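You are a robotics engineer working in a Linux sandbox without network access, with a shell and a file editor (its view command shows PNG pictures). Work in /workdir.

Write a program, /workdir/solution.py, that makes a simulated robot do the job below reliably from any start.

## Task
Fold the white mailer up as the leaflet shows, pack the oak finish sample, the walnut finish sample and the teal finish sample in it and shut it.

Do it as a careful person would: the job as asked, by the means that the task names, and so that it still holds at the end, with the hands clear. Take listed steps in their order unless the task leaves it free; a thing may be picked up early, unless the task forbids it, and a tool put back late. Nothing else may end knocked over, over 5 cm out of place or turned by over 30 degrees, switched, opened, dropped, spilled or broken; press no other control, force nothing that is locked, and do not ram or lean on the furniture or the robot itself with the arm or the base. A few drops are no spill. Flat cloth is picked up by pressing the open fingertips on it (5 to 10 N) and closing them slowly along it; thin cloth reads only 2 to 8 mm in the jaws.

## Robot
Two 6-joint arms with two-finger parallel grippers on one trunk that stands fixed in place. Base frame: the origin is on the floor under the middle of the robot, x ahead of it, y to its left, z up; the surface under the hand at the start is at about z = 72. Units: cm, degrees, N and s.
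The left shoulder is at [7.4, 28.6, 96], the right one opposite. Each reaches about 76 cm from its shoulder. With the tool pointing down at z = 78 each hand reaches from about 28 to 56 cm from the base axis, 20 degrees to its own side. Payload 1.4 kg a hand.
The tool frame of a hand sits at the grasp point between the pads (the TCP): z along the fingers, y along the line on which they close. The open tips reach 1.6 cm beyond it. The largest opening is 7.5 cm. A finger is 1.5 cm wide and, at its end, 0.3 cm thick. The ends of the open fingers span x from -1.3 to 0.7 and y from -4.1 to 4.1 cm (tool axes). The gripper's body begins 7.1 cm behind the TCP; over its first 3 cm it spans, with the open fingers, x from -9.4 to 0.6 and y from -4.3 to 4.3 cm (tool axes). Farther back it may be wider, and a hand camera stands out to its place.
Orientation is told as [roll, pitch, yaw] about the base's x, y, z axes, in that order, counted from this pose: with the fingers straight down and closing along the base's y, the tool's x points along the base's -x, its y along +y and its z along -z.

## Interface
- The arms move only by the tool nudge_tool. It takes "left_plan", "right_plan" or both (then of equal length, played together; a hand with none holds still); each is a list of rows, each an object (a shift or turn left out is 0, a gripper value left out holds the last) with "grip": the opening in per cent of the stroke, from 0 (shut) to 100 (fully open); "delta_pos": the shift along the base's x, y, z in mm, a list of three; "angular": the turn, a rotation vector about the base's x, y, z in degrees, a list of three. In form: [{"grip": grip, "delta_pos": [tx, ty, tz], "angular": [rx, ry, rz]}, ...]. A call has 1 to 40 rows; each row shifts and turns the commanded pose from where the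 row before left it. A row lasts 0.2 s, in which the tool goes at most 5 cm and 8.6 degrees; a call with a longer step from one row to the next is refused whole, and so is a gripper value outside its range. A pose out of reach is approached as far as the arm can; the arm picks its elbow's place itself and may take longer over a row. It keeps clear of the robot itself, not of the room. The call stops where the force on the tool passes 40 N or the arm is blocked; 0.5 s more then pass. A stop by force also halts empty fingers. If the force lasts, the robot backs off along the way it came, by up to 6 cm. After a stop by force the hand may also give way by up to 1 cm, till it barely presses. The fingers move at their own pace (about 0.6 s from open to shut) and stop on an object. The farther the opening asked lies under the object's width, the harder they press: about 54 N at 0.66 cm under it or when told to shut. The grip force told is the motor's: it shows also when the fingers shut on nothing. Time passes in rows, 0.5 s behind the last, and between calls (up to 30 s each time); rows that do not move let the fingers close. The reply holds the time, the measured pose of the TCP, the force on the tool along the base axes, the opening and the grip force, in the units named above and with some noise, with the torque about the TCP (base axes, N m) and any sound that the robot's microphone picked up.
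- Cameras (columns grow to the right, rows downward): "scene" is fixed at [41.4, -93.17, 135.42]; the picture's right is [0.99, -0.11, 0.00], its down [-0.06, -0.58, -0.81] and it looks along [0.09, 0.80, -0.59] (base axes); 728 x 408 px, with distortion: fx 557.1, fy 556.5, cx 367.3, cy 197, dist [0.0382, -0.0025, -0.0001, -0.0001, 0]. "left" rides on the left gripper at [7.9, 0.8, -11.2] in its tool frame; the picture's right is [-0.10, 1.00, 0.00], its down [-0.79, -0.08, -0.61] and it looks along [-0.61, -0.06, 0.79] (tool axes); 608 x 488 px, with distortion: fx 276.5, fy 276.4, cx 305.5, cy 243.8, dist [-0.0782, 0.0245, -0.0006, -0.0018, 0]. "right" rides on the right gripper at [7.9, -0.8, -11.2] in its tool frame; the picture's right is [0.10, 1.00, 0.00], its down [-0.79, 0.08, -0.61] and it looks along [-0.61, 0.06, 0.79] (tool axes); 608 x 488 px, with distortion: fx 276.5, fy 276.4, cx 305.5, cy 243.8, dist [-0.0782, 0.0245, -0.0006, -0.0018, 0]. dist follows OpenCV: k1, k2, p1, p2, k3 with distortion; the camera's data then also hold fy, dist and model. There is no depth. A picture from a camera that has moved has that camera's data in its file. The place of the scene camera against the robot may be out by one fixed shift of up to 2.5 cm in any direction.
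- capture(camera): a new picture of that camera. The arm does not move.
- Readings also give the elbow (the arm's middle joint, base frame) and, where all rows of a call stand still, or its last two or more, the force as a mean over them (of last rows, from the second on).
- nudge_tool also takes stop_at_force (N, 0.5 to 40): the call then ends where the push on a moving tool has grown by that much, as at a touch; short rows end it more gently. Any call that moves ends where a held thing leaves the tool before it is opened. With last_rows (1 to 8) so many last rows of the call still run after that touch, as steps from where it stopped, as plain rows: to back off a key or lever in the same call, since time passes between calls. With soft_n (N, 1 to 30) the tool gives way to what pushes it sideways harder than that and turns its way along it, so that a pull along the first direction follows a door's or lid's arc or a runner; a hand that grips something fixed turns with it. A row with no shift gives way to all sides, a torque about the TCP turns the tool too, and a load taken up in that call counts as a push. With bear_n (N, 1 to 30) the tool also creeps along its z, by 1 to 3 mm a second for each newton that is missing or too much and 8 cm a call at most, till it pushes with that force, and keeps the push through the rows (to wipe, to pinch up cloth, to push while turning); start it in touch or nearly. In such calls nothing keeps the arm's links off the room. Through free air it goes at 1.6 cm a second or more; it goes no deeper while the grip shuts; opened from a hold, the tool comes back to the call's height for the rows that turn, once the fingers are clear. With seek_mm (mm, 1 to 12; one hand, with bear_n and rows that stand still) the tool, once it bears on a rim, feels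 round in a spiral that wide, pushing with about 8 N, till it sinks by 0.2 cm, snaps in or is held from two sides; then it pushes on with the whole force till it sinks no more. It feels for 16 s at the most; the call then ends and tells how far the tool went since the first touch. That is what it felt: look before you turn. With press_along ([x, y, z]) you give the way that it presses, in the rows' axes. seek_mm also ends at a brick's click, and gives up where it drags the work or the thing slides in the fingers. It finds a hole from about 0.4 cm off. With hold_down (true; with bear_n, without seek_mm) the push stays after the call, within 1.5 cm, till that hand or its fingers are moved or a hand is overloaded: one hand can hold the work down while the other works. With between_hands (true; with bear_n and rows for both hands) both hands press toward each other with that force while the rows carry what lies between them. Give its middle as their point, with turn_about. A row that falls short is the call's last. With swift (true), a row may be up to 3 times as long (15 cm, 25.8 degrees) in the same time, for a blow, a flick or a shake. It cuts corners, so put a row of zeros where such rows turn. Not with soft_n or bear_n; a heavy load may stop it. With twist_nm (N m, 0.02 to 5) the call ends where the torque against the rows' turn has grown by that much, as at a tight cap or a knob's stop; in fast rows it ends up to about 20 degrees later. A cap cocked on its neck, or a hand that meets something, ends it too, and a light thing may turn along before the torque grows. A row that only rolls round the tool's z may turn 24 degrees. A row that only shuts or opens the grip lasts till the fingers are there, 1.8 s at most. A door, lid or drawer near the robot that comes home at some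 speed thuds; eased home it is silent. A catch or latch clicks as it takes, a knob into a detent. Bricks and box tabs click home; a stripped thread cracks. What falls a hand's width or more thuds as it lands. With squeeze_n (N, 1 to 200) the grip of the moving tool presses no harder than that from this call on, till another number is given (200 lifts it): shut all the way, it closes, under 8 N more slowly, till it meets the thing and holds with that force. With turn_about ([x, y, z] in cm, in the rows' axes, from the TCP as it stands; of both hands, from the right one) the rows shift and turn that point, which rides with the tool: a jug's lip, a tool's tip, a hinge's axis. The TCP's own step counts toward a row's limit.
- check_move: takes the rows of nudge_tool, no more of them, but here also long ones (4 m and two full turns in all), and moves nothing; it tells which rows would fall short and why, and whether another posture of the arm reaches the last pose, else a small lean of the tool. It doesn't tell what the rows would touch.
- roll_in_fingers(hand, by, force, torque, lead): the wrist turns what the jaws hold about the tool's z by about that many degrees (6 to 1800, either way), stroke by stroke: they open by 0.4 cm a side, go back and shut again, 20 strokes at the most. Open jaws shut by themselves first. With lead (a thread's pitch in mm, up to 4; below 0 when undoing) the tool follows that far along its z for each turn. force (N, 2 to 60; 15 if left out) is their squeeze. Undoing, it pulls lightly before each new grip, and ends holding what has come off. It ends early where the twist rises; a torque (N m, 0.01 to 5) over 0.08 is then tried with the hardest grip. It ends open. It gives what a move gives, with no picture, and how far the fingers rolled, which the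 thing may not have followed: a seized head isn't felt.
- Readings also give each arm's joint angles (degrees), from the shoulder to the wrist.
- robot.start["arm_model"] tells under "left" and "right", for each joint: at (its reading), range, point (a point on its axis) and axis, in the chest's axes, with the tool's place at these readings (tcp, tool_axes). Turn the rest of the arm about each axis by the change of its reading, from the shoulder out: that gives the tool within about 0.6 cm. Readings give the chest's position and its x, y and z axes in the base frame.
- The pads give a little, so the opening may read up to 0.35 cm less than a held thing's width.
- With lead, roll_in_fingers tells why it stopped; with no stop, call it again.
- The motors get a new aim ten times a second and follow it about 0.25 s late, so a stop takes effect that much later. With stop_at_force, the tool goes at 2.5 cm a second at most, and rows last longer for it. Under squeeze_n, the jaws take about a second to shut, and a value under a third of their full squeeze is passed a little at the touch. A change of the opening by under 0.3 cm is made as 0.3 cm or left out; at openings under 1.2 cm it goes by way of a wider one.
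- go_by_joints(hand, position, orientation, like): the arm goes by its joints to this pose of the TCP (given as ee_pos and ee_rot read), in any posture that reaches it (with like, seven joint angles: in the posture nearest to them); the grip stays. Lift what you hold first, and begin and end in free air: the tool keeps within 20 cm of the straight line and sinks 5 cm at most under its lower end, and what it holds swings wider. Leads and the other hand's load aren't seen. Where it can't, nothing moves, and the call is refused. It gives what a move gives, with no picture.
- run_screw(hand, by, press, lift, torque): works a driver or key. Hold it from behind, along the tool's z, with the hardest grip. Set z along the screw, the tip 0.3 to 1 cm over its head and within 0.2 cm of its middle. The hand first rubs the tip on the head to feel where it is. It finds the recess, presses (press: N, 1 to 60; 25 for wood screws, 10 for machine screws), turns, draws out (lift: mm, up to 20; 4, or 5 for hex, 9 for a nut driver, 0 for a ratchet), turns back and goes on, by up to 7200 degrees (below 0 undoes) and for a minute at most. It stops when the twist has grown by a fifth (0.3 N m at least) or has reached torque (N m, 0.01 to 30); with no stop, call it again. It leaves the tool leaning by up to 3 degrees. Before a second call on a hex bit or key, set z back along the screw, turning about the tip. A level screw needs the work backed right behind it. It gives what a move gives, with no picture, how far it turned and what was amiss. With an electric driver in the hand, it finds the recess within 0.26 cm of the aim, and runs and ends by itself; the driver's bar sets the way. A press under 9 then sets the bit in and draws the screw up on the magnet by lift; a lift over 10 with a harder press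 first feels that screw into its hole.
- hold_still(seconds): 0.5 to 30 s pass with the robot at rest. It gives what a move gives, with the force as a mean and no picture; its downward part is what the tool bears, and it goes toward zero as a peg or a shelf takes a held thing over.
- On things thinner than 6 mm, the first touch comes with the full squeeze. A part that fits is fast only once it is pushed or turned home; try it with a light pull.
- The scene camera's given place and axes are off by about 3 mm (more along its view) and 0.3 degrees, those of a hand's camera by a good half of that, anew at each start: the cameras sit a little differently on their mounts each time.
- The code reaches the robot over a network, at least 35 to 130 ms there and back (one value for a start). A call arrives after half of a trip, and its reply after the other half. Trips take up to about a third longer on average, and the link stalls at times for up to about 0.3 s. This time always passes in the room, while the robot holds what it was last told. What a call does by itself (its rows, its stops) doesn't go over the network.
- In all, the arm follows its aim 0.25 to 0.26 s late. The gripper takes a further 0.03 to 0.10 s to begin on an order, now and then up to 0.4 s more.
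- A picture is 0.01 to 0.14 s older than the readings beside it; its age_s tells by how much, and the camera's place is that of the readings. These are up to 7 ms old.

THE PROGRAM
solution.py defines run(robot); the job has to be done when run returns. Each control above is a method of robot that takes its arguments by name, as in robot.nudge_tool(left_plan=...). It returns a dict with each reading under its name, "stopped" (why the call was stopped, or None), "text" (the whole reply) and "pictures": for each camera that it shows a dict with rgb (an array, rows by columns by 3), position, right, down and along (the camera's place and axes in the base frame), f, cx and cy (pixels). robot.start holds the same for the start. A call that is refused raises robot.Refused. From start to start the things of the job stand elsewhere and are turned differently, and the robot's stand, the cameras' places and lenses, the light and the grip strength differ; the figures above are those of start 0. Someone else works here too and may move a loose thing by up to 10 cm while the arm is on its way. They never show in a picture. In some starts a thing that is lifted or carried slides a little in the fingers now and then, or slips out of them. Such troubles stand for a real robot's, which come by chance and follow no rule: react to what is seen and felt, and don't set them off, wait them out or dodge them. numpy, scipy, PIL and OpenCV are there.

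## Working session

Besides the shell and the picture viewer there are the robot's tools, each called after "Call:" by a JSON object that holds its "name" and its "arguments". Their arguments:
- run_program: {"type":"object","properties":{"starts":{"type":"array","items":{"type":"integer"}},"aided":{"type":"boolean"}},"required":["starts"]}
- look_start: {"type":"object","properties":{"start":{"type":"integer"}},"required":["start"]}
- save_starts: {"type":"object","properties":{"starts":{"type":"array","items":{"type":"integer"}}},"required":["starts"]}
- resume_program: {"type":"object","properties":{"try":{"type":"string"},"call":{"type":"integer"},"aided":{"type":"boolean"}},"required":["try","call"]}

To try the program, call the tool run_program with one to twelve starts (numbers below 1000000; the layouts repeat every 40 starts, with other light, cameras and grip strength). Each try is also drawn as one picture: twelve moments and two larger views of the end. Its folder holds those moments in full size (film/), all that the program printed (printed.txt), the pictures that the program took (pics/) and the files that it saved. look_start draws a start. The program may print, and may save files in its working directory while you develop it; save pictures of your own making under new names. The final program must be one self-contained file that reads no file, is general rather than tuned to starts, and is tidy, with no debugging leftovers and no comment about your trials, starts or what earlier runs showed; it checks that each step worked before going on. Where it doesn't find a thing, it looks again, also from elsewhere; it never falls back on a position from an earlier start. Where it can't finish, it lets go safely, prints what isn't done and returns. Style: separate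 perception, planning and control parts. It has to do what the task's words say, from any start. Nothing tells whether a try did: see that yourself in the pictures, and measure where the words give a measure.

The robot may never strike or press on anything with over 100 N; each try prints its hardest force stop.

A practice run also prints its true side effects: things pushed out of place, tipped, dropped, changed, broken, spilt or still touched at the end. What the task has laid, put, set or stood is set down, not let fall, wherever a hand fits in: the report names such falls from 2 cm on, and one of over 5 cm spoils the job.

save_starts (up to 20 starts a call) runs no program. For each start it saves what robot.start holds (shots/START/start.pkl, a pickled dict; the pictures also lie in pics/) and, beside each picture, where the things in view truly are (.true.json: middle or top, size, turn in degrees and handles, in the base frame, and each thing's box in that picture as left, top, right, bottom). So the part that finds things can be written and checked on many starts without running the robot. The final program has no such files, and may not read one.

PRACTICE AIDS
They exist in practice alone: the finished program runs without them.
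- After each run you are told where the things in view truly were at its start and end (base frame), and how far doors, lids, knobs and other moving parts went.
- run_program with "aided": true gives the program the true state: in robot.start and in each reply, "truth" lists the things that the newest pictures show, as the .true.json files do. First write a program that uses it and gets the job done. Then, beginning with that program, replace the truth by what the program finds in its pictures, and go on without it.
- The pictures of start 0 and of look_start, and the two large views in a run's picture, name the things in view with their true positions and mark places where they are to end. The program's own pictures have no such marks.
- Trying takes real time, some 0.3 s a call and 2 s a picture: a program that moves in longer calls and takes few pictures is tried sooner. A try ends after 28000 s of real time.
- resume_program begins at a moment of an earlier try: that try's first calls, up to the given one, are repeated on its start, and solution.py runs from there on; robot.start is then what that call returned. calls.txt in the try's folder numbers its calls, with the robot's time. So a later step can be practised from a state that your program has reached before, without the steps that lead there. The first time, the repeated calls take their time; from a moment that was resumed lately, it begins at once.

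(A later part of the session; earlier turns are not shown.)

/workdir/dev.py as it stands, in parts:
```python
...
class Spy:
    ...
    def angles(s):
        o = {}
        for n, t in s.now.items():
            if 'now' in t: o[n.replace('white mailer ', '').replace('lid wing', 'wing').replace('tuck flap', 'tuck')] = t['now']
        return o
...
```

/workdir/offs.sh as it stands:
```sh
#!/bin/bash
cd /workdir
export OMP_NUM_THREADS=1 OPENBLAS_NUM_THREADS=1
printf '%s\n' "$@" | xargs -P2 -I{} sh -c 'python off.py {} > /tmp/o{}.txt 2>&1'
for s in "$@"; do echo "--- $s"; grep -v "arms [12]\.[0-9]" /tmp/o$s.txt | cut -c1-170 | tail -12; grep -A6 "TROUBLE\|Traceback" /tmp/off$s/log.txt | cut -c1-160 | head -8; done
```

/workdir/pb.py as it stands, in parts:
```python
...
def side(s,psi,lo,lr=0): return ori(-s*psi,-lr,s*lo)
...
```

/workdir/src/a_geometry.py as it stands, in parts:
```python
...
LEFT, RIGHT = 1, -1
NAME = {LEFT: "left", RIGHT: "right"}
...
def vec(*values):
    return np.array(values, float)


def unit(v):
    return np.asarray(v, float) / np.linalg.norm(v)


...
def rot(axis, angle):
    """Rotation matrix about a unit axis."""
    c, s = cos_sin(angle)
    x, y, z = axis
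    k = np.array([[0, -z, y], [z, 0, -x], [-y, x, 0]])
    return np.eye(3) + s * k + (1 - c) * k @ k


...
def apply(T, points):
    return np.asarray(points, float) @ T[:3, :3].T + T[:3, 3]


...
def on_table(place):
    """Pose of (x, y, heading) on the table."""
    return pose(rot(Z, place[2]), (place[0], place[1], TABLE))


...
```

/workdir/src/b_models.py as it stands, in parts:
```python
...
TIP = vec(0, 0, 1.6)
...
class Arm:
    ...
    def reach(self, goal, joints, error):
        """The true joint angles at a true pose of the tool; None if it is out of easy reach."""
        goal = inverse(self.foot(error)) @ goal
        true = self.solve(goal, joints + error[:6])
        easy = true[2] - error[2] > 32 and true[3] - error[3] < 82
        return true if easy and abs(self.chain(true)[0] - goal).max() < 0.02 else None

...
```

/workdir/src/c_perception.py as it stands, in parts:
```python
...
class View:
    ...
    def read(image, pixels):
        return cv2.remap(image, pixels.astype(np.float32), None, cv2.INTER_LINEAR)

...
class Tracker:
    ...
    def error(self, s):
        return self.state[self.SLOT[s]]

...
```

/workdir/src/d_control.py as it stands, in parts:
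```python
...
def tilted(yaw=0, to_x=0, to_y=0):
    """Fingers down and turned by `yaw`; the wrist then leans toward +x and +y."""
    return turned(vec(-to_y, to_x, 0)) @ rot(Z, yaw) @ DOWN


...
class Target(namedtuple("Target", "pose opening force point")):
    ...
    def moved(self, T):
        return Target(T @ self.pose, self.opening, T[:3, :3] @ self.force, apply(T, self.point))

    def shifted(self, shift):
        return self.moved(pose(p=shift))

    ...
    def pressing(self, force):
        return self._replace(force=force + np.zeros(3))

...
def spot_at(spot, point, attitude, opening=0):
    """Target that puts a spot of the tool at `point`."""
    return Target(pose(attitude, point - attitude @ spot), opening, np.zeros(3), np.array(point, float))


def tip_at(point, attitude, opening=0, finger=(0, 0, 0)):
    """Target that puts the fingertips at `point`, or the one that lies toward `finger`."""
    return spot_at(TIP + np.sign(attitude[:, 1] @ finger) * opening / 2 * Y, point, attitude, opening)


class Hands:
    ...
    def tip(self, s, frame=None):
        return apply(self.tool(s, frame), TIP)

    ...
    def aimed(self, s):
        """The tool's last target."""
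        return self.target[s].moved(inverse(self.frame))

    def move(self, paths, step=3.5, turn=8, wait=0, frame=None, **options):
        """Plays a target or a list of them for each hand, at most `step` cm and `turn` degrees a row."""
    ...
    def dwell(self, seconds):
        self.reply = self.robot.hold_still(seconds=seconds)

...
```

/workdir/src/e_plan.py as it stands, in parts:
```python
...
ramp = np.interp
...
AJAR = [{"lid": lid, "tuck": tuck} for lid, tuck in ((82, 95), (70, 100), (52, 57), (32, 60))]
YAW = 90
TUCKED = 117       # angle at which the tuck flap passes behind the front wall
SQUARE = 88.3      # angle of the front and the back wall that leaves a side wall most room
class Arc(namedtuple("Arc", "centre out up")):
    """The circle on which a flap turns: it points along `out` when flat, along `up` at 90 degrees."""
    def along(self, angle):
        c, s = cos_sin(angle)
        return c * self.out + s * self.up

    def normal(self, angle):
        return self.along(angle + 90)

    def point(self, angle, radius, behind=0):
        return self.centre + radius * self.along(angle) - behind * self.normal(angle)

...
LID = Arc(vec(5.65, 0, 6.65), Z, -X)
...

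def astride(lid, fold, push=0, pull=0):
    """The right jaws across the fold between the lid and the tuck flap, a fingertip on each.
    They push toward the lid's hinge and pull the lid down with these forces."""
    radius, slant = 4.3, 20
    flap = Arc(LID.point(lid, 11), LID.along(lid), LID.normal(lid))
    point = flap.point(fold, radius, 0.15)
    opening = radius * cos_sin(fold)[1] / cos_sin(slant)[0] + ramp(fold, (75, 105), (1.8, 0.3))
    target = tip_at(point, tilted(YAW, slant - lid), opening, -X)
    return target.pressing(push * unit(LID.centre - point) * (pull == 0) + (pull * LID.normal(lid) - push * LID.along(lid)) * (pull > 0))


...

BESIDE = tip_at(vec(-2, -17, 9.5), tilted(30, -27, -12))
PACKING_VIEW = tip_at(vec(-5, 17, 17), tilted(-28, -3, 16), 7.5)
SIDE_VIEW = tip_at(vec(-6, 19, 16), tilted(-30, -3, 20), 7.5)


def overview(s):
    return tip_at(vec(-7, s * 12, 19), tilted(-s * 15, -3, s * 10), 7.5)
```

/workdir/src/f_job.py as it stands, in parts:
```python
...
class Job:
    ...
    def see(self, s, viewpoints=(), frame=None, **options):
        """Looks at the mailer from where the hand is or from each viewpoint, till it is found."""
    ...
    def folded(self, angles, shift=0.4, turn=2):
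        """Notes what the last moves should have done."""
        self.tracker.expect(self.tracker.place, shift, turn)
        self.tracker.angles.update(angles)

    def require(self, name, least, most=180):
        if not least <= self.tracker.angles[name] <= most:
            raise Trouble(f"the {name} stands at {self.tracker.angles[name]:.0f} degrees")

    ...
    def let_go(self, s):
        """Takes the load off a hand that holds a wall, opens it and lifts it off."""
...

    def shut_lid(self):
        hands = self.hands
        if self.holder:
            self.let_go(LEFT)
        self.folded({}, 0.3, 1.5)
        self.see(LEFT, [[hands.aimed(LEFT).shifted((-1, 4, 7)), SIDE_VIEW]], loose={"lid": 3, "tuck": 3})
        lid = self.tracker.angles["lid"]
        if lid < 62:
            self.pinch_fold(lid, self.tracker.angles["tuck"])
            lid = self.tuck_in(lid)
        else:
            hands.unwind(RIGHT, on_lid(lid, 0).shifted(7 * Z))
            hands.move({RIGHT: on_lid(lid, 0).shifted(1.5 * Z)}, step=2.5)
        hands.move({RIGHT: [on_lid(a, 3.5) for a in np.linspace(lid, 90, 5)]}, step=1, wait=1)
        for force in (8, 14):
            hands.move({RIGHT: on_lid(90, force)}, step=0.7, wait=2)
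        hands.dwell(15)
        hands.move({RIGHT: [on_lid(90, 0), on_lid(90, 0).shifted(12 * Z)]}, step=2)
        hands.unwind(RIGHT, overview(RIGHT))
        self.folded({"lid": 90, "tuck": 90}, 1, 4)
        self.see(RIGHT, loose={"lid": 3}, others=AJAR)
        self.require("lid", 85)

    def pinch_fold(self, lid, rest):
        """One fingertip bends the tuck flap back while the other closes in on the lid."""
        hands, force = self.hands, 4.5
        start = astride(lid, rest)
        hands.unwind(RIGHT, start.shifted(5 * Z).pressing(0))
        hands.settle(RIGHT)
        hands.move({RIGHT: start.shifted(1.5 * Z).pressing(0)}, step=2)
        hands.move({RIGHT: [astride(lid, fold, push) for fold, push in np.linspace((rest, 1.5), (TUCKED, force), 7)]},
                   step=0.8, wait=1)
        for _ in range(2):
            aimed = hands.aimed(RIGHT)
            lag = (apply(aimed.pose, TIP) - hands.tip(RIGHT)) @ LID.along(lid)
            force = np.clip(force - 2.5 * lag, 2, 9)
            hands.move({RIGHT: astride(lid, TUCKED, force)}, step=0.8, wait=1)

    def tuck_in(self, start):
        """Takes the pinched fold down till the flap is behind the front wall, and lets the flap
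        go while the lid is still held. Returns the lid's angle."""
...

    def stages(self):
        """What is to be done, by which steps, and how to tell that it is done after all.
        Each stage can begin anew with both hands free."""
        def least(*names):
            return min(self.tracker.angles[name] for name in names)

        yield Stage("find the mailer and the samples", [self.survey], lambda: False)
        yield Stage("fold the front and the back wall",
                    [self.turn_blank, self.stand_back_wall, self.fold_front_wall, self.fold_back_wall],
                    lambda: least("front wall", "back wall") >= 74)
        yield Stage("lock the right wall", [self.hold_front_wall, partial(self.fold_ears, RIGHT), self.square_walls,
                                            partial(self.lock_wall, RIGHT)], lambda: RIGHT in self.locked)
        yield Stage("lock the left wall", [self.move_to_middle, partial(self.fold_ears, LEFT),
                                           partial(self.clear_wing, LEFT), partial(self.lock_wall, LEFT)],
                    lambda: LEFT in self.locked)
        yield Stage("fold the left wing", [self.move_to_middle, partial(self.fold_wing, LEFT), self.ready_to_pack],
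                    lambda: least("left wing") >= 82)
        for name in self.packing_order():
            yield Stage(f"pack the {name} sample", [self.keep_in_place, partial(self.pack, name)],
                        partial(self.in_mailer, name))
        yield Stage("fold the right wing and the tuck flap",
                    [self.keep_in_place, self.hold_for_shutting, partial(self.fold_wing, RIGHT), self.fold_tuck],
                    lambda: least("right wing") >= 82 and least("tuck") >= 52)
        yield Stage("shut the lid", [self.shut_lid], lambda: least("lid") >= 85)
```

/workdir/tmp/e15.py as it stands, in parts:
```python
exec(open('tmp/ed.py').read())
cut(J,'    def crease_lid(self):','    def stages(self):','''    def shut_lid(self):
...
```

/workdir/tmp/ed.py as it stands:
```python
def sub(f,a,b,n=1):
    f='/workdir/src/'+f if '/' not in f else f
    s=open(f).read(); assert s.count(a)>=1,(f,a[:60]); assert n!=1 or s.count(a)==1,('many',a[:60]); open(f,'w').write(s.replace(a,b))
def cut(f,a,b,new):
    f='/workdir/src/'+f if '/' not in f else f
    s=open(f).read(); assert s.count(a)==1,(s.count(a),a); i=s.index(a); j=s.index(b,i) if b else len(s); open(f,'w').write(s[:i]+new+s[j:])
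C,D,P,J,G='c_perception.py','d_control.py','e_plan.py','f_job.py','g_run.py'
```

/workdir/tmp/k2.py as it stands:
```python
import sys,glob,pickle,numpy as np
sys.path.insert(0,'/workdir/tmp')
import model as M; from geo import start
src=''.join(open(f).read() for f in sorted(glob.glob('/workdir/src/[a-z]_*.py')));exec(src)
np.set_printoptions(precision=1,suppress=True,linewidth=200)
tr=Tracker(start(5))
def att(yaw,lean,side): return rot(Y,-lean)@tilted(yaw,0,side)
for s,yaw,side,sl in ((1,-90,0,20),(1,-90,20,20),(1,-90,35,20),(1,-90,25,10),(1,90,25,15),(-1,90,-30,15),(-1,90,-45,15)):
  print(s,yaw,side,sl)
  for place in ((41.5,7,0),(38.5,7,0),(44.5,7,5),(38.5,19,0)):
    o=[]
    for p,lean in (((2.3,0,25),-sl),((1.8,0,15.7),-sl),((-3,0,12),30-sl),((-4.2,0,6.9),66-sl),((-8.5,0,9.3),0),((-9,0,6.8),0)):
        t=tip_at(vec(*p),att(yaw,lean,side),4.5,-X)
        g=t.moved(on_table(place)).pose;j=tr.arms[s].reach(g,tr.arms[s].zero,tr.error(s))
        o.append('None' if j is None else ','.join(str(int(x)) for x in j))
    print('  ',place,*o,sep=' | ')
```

```bash
cd /workdir && python - <<'E'
s=open('tmp/k2.py').read()
a=s.index('for s,yaw');
s=s[:a]+'''for s,yaw,side,l0 in ((1,-90,20,10),(1,-90,20,15),(1,-90,15,20),(1,-90,25,15)):
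  print(s,yaw,side,l0)
  for place in ((41.5,7,0),(38.5,7,0),(44.5,7,5),(44.5,4,-8),(38.5,19,0),(41,25,0)):
    o=[]
    for p,lean in (((2,0,23),l0),((1.8,0,15.7),l0),((-3,0,12),l0),((-4.2,0,6.9),41),((-8.5,0,9.3),0),((-9,0,6.8),0)):
        t=tip_at(vec(*p),att(yaw,lean,side),4.5,-X)
        g=t.moved(on_table(place)).pose;j=tr.arms[s].reach(g,tr.arms[s].zero,tr.error(s))
        o.append('None' if j is None else ','.join(str(int(x)) for x in j))
    print('  ',place,*o,sep=' | ')
'''
open('tmp/k2.py','w').write(s)
E
python tmp/k2.py
```

```text
1 -90 20 10
   | (41.5, 7, 0) | 29,29,71,61,77,-59 | 29,30,87,44,77,-59 | 33,23,105,32,78,-56 | 45,19,141,-24,100,-56 | 35,24,110,33,73,-52 | 35,27,113,27,73,-52
   | (38.5, 7, 0) | 31,22,81,57,77,-57 | 31,24,95,41,77,-57 | 36,19,112,29,79,-53 | 49,16,146,-25,103,-53 | 38,20,117,30,74,-49 | 38,22,120,24,74,-49
   | (44.5, 7, 5) | 27,35,62,63,78,-56 | 27,35,78,47,78,-56 | 31,28,97,34,79,-53 | 43,24,134,-20,102,-54 | 33,29,103,35,74,-49 | 34,31,106,29,74,-48
   | (44.5, 4, -8) | 30,42,49,71,75,-66 | 31,40,69,53,75,-66 | 33,32,91,38,75,-63 | 42,24,134,-22,93,-64 | 35,32,97,40,71,-61 | 35,34,101,35,71,-60
   | (38.5, 19, 0) | 14,12,93,59,73,-74 | 14,15,107,42,73,-74 | 17,9,124,31,73,-72 | 26,4,164,-32,88,-70 | 18,10,129,33,70,-70 | 19,13,133,27,70,-69
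   | (41, 25, 0) | 4,17,88,63,70,-85 | 4,19,102,47,70,-85 | 5,12,119,36,70,-84 | 8,5,162,-29,75,-83 | 5,13,125,39,70,-83 | 5,16,129,33,70,-83
1 -90 20 15
   | (41.5, 7, 0) | 30,24,79,53,79,-59 | 30,26,93,37,79,-59 | 34,20,110,25,81,-55 | 45,19,141,-24,100,-56 | 35,24,110,33,73,-52 | 35,27,113,27,73,-52
   | (38.5, 7, 0) | 33,18,87,51,80,-57 | 33,20,101,35,80,-57 | 37,15,117,23,82,-53 | 49,16,146,-25,103,-53 | 38,20,117,30,74,-49 | 38,22,120,24,74,-49
   | (44.5, 7, 5) | 28,30,70,56,81,-56 | 29,31,85,39,81,-56 | 33,25,103,27,82,-52 | 43,24,134,-20,102,-54 | 33,29,103,35,74,-49 | 34,31,106,29,74,-48
   | (44.5, 4, -8) | 31,35,61,61,77,-66 | 31,35,78,44,77,-66 | 34,28,98,31,78,-63 | 42,24,134,-22,93,-64 | 35,32,97,40,71,-61 | 35,34,101,35,71,-60
   | (38.5, 19, 0) | 15,8,99,52,74,-74 | 15,11,113,36,74,-74 | 18,5,129,25,75,-71 | 26,4,164,-32,88,-70 | 18,10,129,33,70,-70 | 19,13,133,27,70,-69
   | (41, 25, 0) | 4,12,95,56,71,-85 | 4,14,108,40,71,-85 | 5,8,125,29,71,-84 | 8,5,162,-29,75,-83 | 5,13,125,39,70,-83 | 5,16,129,33,70,-83
1 -90 15 20
   | (41.5, 7, 0) | 33,22,82,50,87,-58 | 34,24,96,34,88,-57 | 38,19,112,23,89,-54 | 47,20,137,-18,106,-54 | 37,27,106,37,77,-51 | 38,29,109,32,77,-50
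   | (38.5, 7, 0) | 36,16,90,48,88,-55 | 36,19,103,32,89,-55 | 41,15,118,21,91,-51 | 51,17,142,-18,109,-50 | 40,22,113,34,78,-48 | 41,24,116,29,78,-47
   | (44.5, 7, 5) | 31,28,73,53,89,-55 | 32,30,88,37,89,-55 | 36,25,104,25,91,-51 | 45,25,130,-14,108,-52 | 35,32,98,40,78,-48 | 36,34,101,34,78,-47
   | (44.5, 4, -8) | 34,32,67,55,84,-64 | 34,33,83,39,84,-64 | 37,27,101,27,86,-61 | 44,25,131,-18,99,-62 | 37,34,94,44,76,-59 | 37,36,97,38,76,-59
   | (38.5, 19, 0) | 19,4,104,47,81,-71 | 19,8,117,30,81,-71 | 22,2,133,20,83,-68 | 30,4,161,-29,95,-66 | 21,11,127,35,75,-67 | 22,14,131,28,75,-67
   | (41, 25, 0) | 7,7,101,50,77,-82 | 7,10,114,33,77,-82 | 9,4,131,22,78,-81 | 12,5,161,-29,83,-80 | 8,13,124,39,75,-80 | 9,16,128,33,75,-80
1 -90 25 15
   | (41.5, 7, 0) | 28,21,83,49,74,-61 | 28,24,97,33,74,-60 | 32,18,114,21,76,-57 | 42,18,144,-29,94,-58 | 33,22,114,29,68,-53 | 33,25,117,23,69,-53
   | (38.5, 7, 0) | 30,15,91,47,75,-59 | 31,18,105,31,75,-58 | 35,13,120,19,77,-54 | 46,15,149,-31,98,-55 | 36,18,121,26,69,-50 | 36,20,124,19,69,-50
   | (44.5, 7, 5) | 27,27,75,51,76,-58 | 27,29,90,35,76,-57 | 31,23,107,22,77,-54 | 40,23,137,-26,97,-56 | 31,27,107,30,69,-50 | 32,29,110,24,69,-49
   | (44.5, 4, -8) | 29,33,66,57,71,-67 | 30,34,81,41,71,-67 | 32,27,101,27,73,-64 | 39,23,136,-26,86,-66 | 33,31,100,37,67,-62 | 33,33,104,31,67,-62
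   | (38.5, 19, 0) | 12,7,101,51,68,-76 | 12,10,114,34,68,-76 | 15,4,131,23,69,-74 | 22,4,165,-35,80,-73 | 15,9,131,32,65,-73 | 15,12,134,25,65,-72
   | (41, 25, 0) | 2,12,95,57,65,-87 | 2,14,109,40,65,-87 | 2,8,126,29,65,-87 | 3,5,162,-29,67,-87 | 2,14,125,39,64,-87 | 2,16,129,33,64,-87
```

```bash
cd /workdir && cat > tmp/e16.py <<'E'
exec(open('tmp/ed.py').read())
cut(J,'    def shut_lid(self):','    def stages(self):','''    def shut_lid(self):
        hands = self.hands
        if self.holder:
            self.let_go(LEFT)
        hands.move({LEFT: tip_at(vec(-7, 13, 17), tilted(-30, -20, 15), 6), RIGHT: overview(RIGHT)}, wait=1)
        self.folded({}, 0.3, 1.5)
        self.see(RIGHT, loose={"lid": 3, "tuck": 3})
        lid, tuck = (self.tracker.angles[name] for name in ("lid", "tuck"))
        above = astride(lid, tuck) if lid < 62 else on_lid(lid, 0)
        hands.move({LEFT: [above.shifted((-6, 8, 4)), above.shifted(3.5 * Z)], RIGHT: overview(RIGHT).shifted((-2, -10, 0))})
        hands.move({LEFT: above.shifted(1.2 * Z)}, step=1.5)
        if lid < 62:
            self.pinch_fold(lid, tuck)
            lid = self.tuck_in(lid)
        hands.move({LEFT: [on_lid(a, 3.5) for a in np.linspace(lid, 90, 5)]}, step=1, wait=1)
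        for force in (8, 14):
            hands.move({LEFT: on_lid(90, force)}, step=0.7, wait=2)
        hands.dwell(15)
        hands.move({LEFT: [on_lid(90, 0), on_lid(90, 0).shifted(8 * Z)]}, step=2)
        hands.move({s: overview(s) for s in NAME}, wait=1)
        self.folded({"lid": 90, "tuck": 90}, 1, 4)
        self.see(RIGHT, loose={"lid": 3}, others=AJAR)
        self.require("lid", 85)

    def pinch_fold(self, lid, rest):
        """One fingertip bends the tuck flap back while the other closes in on the lid."""
        hands, force = self.hands, 4.5

        def bending(fold, push):
            target = astride(lid, fold)
            return target.pressing(push * unit(LID.centre - target.point))

        hands.move({LEFT: [bending(*stage) for stage in np.linspace((rest, 1.5), (TUCKED, force), 7)]}, step=0.8, wait=1)
        for _ in range(2):
            lag = (hands.tip(LEFT) - apply(hands.aimed(LEFT).pose, TIP)) @ unit(hands.aimed(LEFT).point - LID.centre)
            force = np.clip(force + 2.5 * lag, 2, 9)
            hands.move({LEFT: bending(TUCKED, force)}, step=0.8, wait=1)

    def tuck_in(self, start):
        """Takes the pinched fold down till the flap is behind the front wall, and lets the flap
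        go while the lid is still held. Returns the lid's angle."""
        self.hands.move({LEFT: [astride(a, TUCKED).pressing(ramp(a, (0, 60), (1.8, 1)) * LID.normal(a)
                                                            - ramp(a, (30, 55), (5, 2.5)) * LID.along(a))
                                for a in np.linspace(start, 66, 12)[1:]]}, step=1.5, wait=1)
        self.hands.move({LEFT: [on_lid(68, 3, 20, 4.9), on_lid(70, 3)]}, step=1, turn=6)
        self.folded({"lid": 70, "tuck": 100})
        return 70

''')
cut(P,'def astride(','BESIDE =','''def finger_on(point, side, lean, opening):
    """The left jaws close along x and lean to the front; `point` is the lowest corner of the finger on that side."""
    attitude = rot(Y, -lean) @ tilted(-90, 0, 20)
    return spot_at(TIP + vec(0.65, np.sign(side * attitude[0, 1]) * opening / 2, 0), point, attitude, opening)


def astride(lid, fold):
    """The jaws across the fold between the lid and the tuck flap, with a fingertip on the flap."""
    flap = Arc(LID.point(lid, 11), LID.along(lid), LID.normal(lid))
    return finger_on(flap.point(fold, 4.3, 0.15), -1, max(10, lid - 25), ramp(fold, (80, 110), (6, 4.5)))


def on_lid(lid, force, lean=0, opening=7):
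    return finger_on(LID.point(lid, 7.4, 0.15), 1, lean, opening).pressing(force * LID.normal(lid))


''')
sub(P,'''SIDE_VIEW = tip_at(vec(-6, 19, 16), tilted(-30, -3, 20), 7.5)
''','')
sub(P,'YAW = 90\n','')
E
python tmp/e16.py && ./offs.sh 5 20 && grep -n "shut_lid\|pinch_fo\|tuck_in" /tmp/off5/log.txt | cut -c1-150; grep "shut_lid\|pinch_fo\|tuck_in" /tmp/o5.txt /tmp/o20.txt
```

```text
--- 5
   fold_ear:1354 lean21 
!! shut_lid:1703 plat 2.0 cam l[ 16  -4 127  33  81 -12] r[36 25 86 60 83 21] [42.  7.  0.]
The mailer is folded, packed and shut.
time 497
--- 20
   stroke:1122 lean3 
   lift_edge:1195 lean3 
   lift_edge:1197 lean3 
!! carry:1321 plat 1.4 cam l[ -6  18 138  27  65 -97] [40. 15. 80.]
   nudge_bac:1400 lean3 
   nudge_bac:1404 lean3 
   fold_ear:1354 lean24 
!! straddle:1302 plat 1.1 cam l[ 18  21 164 -57 104  11] [40. 14.  0.]
!! let_go:1332 plat 0.8 cam l[ 22  -6 170 -36 108  14] [40. 14.  0.]
!! shut_lid:1703 plat 0.6 cam l[  1  -9 131  37  76 -27] r[44 33 74 63 84 30] [40. 14.  0.]
The mailer is folded, packed and shut.
time 515
266:== 26 shut_lid call 248
270:460#252 shut_lid:1703 L[-7. 13. 17.]l25 o6.0 R[-7. -12. 19.]l10 o7.5
271:463#253 shut_lid:1708 L[4.8 -0.6 23.9]l22 o6.0 R[-9. -22. 19.]l10 o7.5
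272:464#254 shut_lid:1709 L[4.8 -0.6 21.6]l22 o6.0
273:466#255 pinch_fol:1731 L[3.9 -0.6 16.4]l22 o4.5
274:467#256 pinch_fol:1735 L[3.9 -0.6 16.4]l22 o4.5
275:468#257 pinch_fol:1735 L[3.9 -0.6 16.4]l22 o4.5
276:471#258 tuck_in:1740 L[-2.8 -0.6 8.4]l45 o4.5
277:474#259 tuck_in:1743 L[-4.8 -0.6 9.5]l20 o7.0
278:475#260 shut_lid:1713 L[-5.3 -0.6 7.]l20 o7.0
279:477#261 shut_lid:1715 L[-5.3 -0.6 7.]l20 o7.0
280:478#262 shut_lid:1715 L[-5.3 -0.6 7.]l20 o7.0
281:495#264 shut_lid:1717 L[-5.3 -0.6 15.]l20 o7.0
282:497#265 shut_lid:1718 L[-7. 12. 19.]l10 o7.5 R[-7. -12. 19.]l10 o7.5
/tmp/o5.txt:!! shut_lid:1703 plat 2.0 cam l[ 16  -4 127  33  81 -12] r[36 25 86 60 83 21] [42.  7.  0.]
/tmp/o20.txt:!! shut_lid:1703 plat 0.6 cam l[  1  -9 131  37  76 -27] r[44 33 74 63 84 30] [40. 14.  0.]
```

```bash
cd /workdir && ls && wc -l src/*
```

```text
blank.py
build.py
dev.py
e1.py
e10.py
e11.py
e12.py
e13.py
e14.py
e15.py
e2.py
e3.py
e4.py
e5.py
e6.py
e6b.py
e7.py
e8.py
e9.py
fake.py
lg.sh
lg2.sh
lg3.sh
lib0.py
lib1.py
mk.sh
model.py
off.py
offs.sh
pb.py
pc.py
pics
res.py
resume.py
runs
shots
sm.sh
solution.py
src
src_bak_g
src_bak_h
src_bak_i
src_bak_j
start0
tmp
x1.py
z.png
   89 src/a_geometry.py
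  178 src/b_models.py
  308 src/c_perception.py
  237 src/d_control.py
  169 src/e_plan.py
  789 src/f_job.py
   27 src/g_run.py
 1797 total
```

```bash
cd /workdir && cat src/a_geometry.py src/b_models.py
```

```text
"""Fold the white mailer, pack the three finish samples in it and shut it.

Parts: geometry, models (mailer, arm), perception, control, plan.
Units: cm, degrees, N. The mailer's frame lies on the table under the middle of its
base, with x toward the lid, y to the left and z up.
"""
from collections import Counter, namedtuple
from contextlib import suppress
from functools import partial

import cv2
import numpy as np
from scipy.spatial.transform import Rotation

X, Y, Z = np.eye(3)
WORLD = np.eye(4)
TABLE = 72.0
LEFT, RIGHT = 1, -1
NAME = {LEFT: "left", RIGHT: "right"}


class Trouble(Exception):
    """A step did not work out."""


# ---------------------------------------------------------------- geometry

def vec(*values):
    return np.array(values, float)


def unit(v):
    return np.asarray(v, float) / np.linalg.norm(v)


def cos_sin(angle):
    return np.cos(np.radians(angle)), np.sin(np.radians(angle))


def rot(axis, angle):
    """Rotation matrix about a unit axis."""
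    c, s = cos_sin(angle)
    x, y, z = axis
    k = np.array([[0, -z, y], [z, 0, -x], [-y, x, 0]])
    return np.eye(3) + s * k + (1 - c) * k @ k


def turned(vector):
    """Rotation matrix of a rotation vector."""
    angle = np.linalg.norm(vector)
    return rot(vector / angle, angle) if angle > 1e-9 else np.eye(3)


def turn_vector(R):
    return Rotation.from_matrix(R).as_rotvec(degrees=True)


def pose(R=np.eye(3), p=(0, 0, 0)):
    T = np.eye(4)
    T[:3, :3], T[:3, 3] = R, p
    return T


def about(point, R):
    return pose(R, point - R @ point)


def inverse(T):
    return pose(T[:3, :3].T, -T[:3, :3].T @ T[:3, 3])


def apply(T, points):
    return np.asarray(points, float) @ T[:3, :3].T + T[:3, 3]


def small_move(v):
    """Pose of three shifts and a rotation vector."""
    return pose(turned(v[3:6]), v[:3])


def on_table(place):
    """Pose of (x, y, heading) on the table."""
    return pose(rot(Z, place[2]), (place[0], place[1], TABLE))


def wrap(angle, period=360):
    return (angle + period / 2) % period - period / 2


# ---------------------------------------------------------------- models of the mailer and the samples

CARD = 0.3


class Panel:
    """A convex piece of the blank. Its crease lies `reach` from the middle of the base,
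    square to `out`, the way in which the panel points while the blank is flat."""

    def __init__(self, parent, out, reach, outline):
        self.parent, self.out, self.reach = parent, np.asarray(out, float), reach
        self.outline = corners = np.array(outline, float)
        sides = np.roll(corners, -1, 0) - corners
        lengths = np.linalg.norm(sides, axis=1)
        normals = np.c_[sides[:, 1], -sides[:, 0], np.zeros(len(sides))] / lengths[:, None]
        normals *= np.sign(((corners - corners.mean(0)) * normals[:, :2]).sum(1))[:, None]
        self.normals = np.vstack([Z, -Z, normals])
        self.offsets = np.r_[CARD, 0, (normals[:, :2] * corners).sum(1)]
        self.white = np.arange(len(self.normals)) < 2
        self.rim = np.array([[*(corner + side * t / length), z, *(side / length), 0]
                             for corner, side, length in zip(corners, sides, lengths)
                             for t in np.arange(0.3 + (length - 0.6) % 0.7 / 2, length - 0.29, 0.7)
                             for z in (0, CARD)])
        self.axis = np.cross(self.out, Z)

    def mark_crease(self, out, reach):
        """Creases are white like the faces; cut edges are brown."""
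        self.white |= (self.normals @ out > 0.999) & (abs(self.offsets - reach) < 0.01)


def make_panels():
    def rect(x0, x1, y0, y1):
        return [(x0, y0), (x1, y0), (x1, y1), (x0, y1)]

    tuck = [(23.12, 8.35), (26.9, 8.35), (28.15, 7.8), (28.75, 7.0), (28.97, 6.1)]
    ear = [(11.87, 9.49), (11.7, 12.3), (10.28, 14.8), (6.4, 14.8), (5.95, 14.5), (5.9, 9.49)]
    inner = [(-5.33, 17.0), (5.33, 17.0), (5.08, 23.36), (-5.08, 23.36)]
    wing = [(22.48, 8.75), (20.45, 14.37), (17.05, 14.37), (15.33, 13.27), (14.0, 12.1),
            (12.82, 10.55), (12.42, 8.75)]
    panels = {"base": Panel(None, -X, -5.65, rect(-5.65, 5.65, -9.83, 9.83)),
              "front wall": Panel("base", -X, 5.65, rect(-12.13, -5.65, -9.49, 9.49)),
              "back wall": Panel(None, X, 5.65, rect(5.65, 12.12, -9.49, 9.49)),
              "lid": Panel("back wall", X, 12.12, rect(12.12, 23.12, -8.75, 8.75)),
              "tuck": Panel("lid", X, 23.12, tuck + [(x, -y) for x, y in tuck[::-1]])}
    for s, side in NAME.items():
        for name, parent, reach, outline in (
                ("front ear", "front wall", 9.49, [(-x, y) for x, y in ear]),
                ("back ear", "back wall", 9.49, ear),
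                ("outer wall", "base", 9.83, rect(-5.79, 5.79, 9.83, 16.33)),
                ("wall top", f"{side} outer wall", 16.33, rect(-5.35, 5.35, 16.33, 17.0)),
                ("inner wall", f"{side} wall top", 17.0, inner),
                ("wing", "lid", 8.75, wing)):
            panels[f"{side} {name}"] = Panel(parent, s * Y, reach, [(x, s * y) for x, y in outline])
    for panel in panels.values():
        panel.mark_crease(-panel.out, -panel.reach)
        if panel.parent:
            panels[panel.parent].mark_crease(panel.out, panel.reach)
    return panels


PANELS = make_panels()


def panel_poses(angles):
    """Where each panel has gone from the flat blank (crease angles: 0 flat, 90 shut).
    The base and the back wall both turn about the crease between them, against the table."""
    poses = {}
    for name, panel in PANELS.items():
        crease = panel.out * panel.reach + CARD / 2 * Z
        poses[name] = poses.get(panel.parent, WORLD) @ about(crease, rot(panel.axis, angles[name]))
    return poses


SAMPLES = ("oak", "walnut", "teal")
SAMPLE = vec(8.0, 5.2, 1.6)
LABEL, LABEL_OFFSET = vec(5.0, 1.45), 1.17
BOARD = 1.4


# ---------------------------------------------------------------- model of an arm

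TIP = vec(0, 0, 1.6)


def block(xs, ys, zs):
    return np.array([(x, y, z) for x in xs for y in ys for z in zs], float)


def hand_shapes(opening):
    """Convex parts of a gripper, in the tool's frame."""
    fingers = [np.vstack([block((front, 0.65), (s * opening / 2, s * (opening / 2 + thick)), [z])
                          for z, front, thick in ((1.6, -0.6, 0.25), (-3.5, -5.2, 1.45), (-6.9, -6.5, 2.35))])
               for s in (1, -1)]
    return fingers + [block((-9.6, 0.6), (-4.6, 4.6), (-6.3, -10)), block((-7.4, -1.3), (-3, 3), (-10, -25))]


class Arm:
    """Kinematics of one arm, as its motors read it and as it truly stands.

    `error` holds what sets the two apart: six joint offsets, the shift and tilt of the
    arm's foot, and the shift and turn of the hand camera on its mount."""

    JOINTS = [0, 1, 3, 4, 5, 6]
    STIFFNESS = vec(80, 80, 80, 12, 10, 10)         # N m per radian, of the servos
    FLEX = vec(0, 0.03, 0.08, 0.5, 0.3, 0)          # degrees per N m, behind the motors
    MASSES = (1.3, 0.85, 0.46, 0.36, 0.55)          # kg, from the upper arm to the hand
    ERROR = np.r_[np.zeros(10), -0.7, np.zeros(7)]
    SPREAD = vec(0.8, 0.5, 0.5, 2.8, 2.5, 2.5, 1.2, 0.4, 0.3, 0.25, 0.3, 0.05,
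                 0.2, 0.2, 0.2, 0.15, 0.15, 0.15)

    def __init__(self, model, chest):
        self.zero = np.array(model["at"])[self.JOINTS]
        self.limits = np.array(model["range"])[self.JOINTS]
        self.points = np.array(model["point"])[self.JOINTS] + chest
        self.axes = [unit(model["axis"][j]) for j in self.JOINTS]
        axes = Rotation.from_matrix(np.array(model["tool_axes"]).T).as_matrix()
        self.tool = pose(axes, np.array(model["tcp"]) + chest)

    def chain(self, joints):
        """Pose of the tool, with a point on each joint's axis and these axes."""
        T, points, axes = np.eye(4), [], []
        for point, axis, angle in zip(self.points, self.axes, joints - self.zero):
            points.append(apply(T, point))
            axes.append(T[:3, :3] @ axis)
            T = T @ about(point, rot(axis, angle))
        return T @ self.tool, np.array(points), np.array(axes)

    def solve(self, goal, joints):
        for _ in range(30):
            T, points, axes = self.chain(joints)
            miss = np.r_[goal[:3, 3] - T[:3, 3], 0.35 * turn_vector(goal[:3, :3] @ T[:3, :3].T)]
            if np.linalg.norm(miss) < 0.005:
                break
            J = np.vstack([np.cross(axes, T[:3, 3] - points).T, 20 * axes.T])
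            step = np.degrees(np.linalg.solve(J.T @ J + 0.5 * np.eye(6), J.T @ miss))
            joints = np.clip(joints + step * min(1, 25 / abs(step).max()), *self.limits.T)
        return joints

    def torques(self, joints, force, point):
        _, points, axes = self.chain(joints)
        return np.cross(axes, point - points) @ force / 100

    def sag(self, joints):
        T, points, axes = self.chain(joints)
        centres = [*(points[1:-1] + points[2:]) / 2, apply(T, (-3, 0, -10))]
        return self.FLEX * sum(-0.0981 * mass * np.cross(axes, centre - points)[:, 2] * (np.arange(6) <= link)
                               for link, (mass, centre) in enumerate(zip(self.MASSES, centres), 1))

    def foot(self, error):
        middle = pose(p=self.points[0])
        return middle @ small_move(error[6:12]) @ inverse(middle)

    def true_tool(self, joints, error):
        return self.foot(error) @ self.chain(joints + error[:6])[0]

    def reach(self, goal, joints, error):
        """The true joint angles at a true pose of the tool; None if it is out of easy reach."""
        goal = inverse(self.foot(error)) @ goal
        true = self.solve(goal, joints + error[:6])
        easy = true[2] - error[2] > 32 and true[3] - error[3] < 82
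        return true if easy and abs(self.chain(true)[0] - goal).max() < 0.02 else None

    def aim(self, goal, force, point, joints, error):
        """The pose to command so that the tool truly stands at `goal` and presses with
        `force` at `point`; also the joint readings there. Where the arm would be stretched
        too far, the wrist leans toward the shoulder."""
        inward = unit(np.cross(Z, self.points[0] - point))
        for lean in range(0, 60, 3):
            true = self.reach(about(point, rot(inward, lean)) @ goal, joints, error)
            if true is not None:
                break
        else:
            raise Trouble("a pose is out of reach")
        torques = self.torques(true, force, point)
        joints = true - error[:6] - self.sag(true) + self.FLEX * torques
        return self.chain(joints + np.degrees(torques / self.STIFFNESS))[0], joints
```

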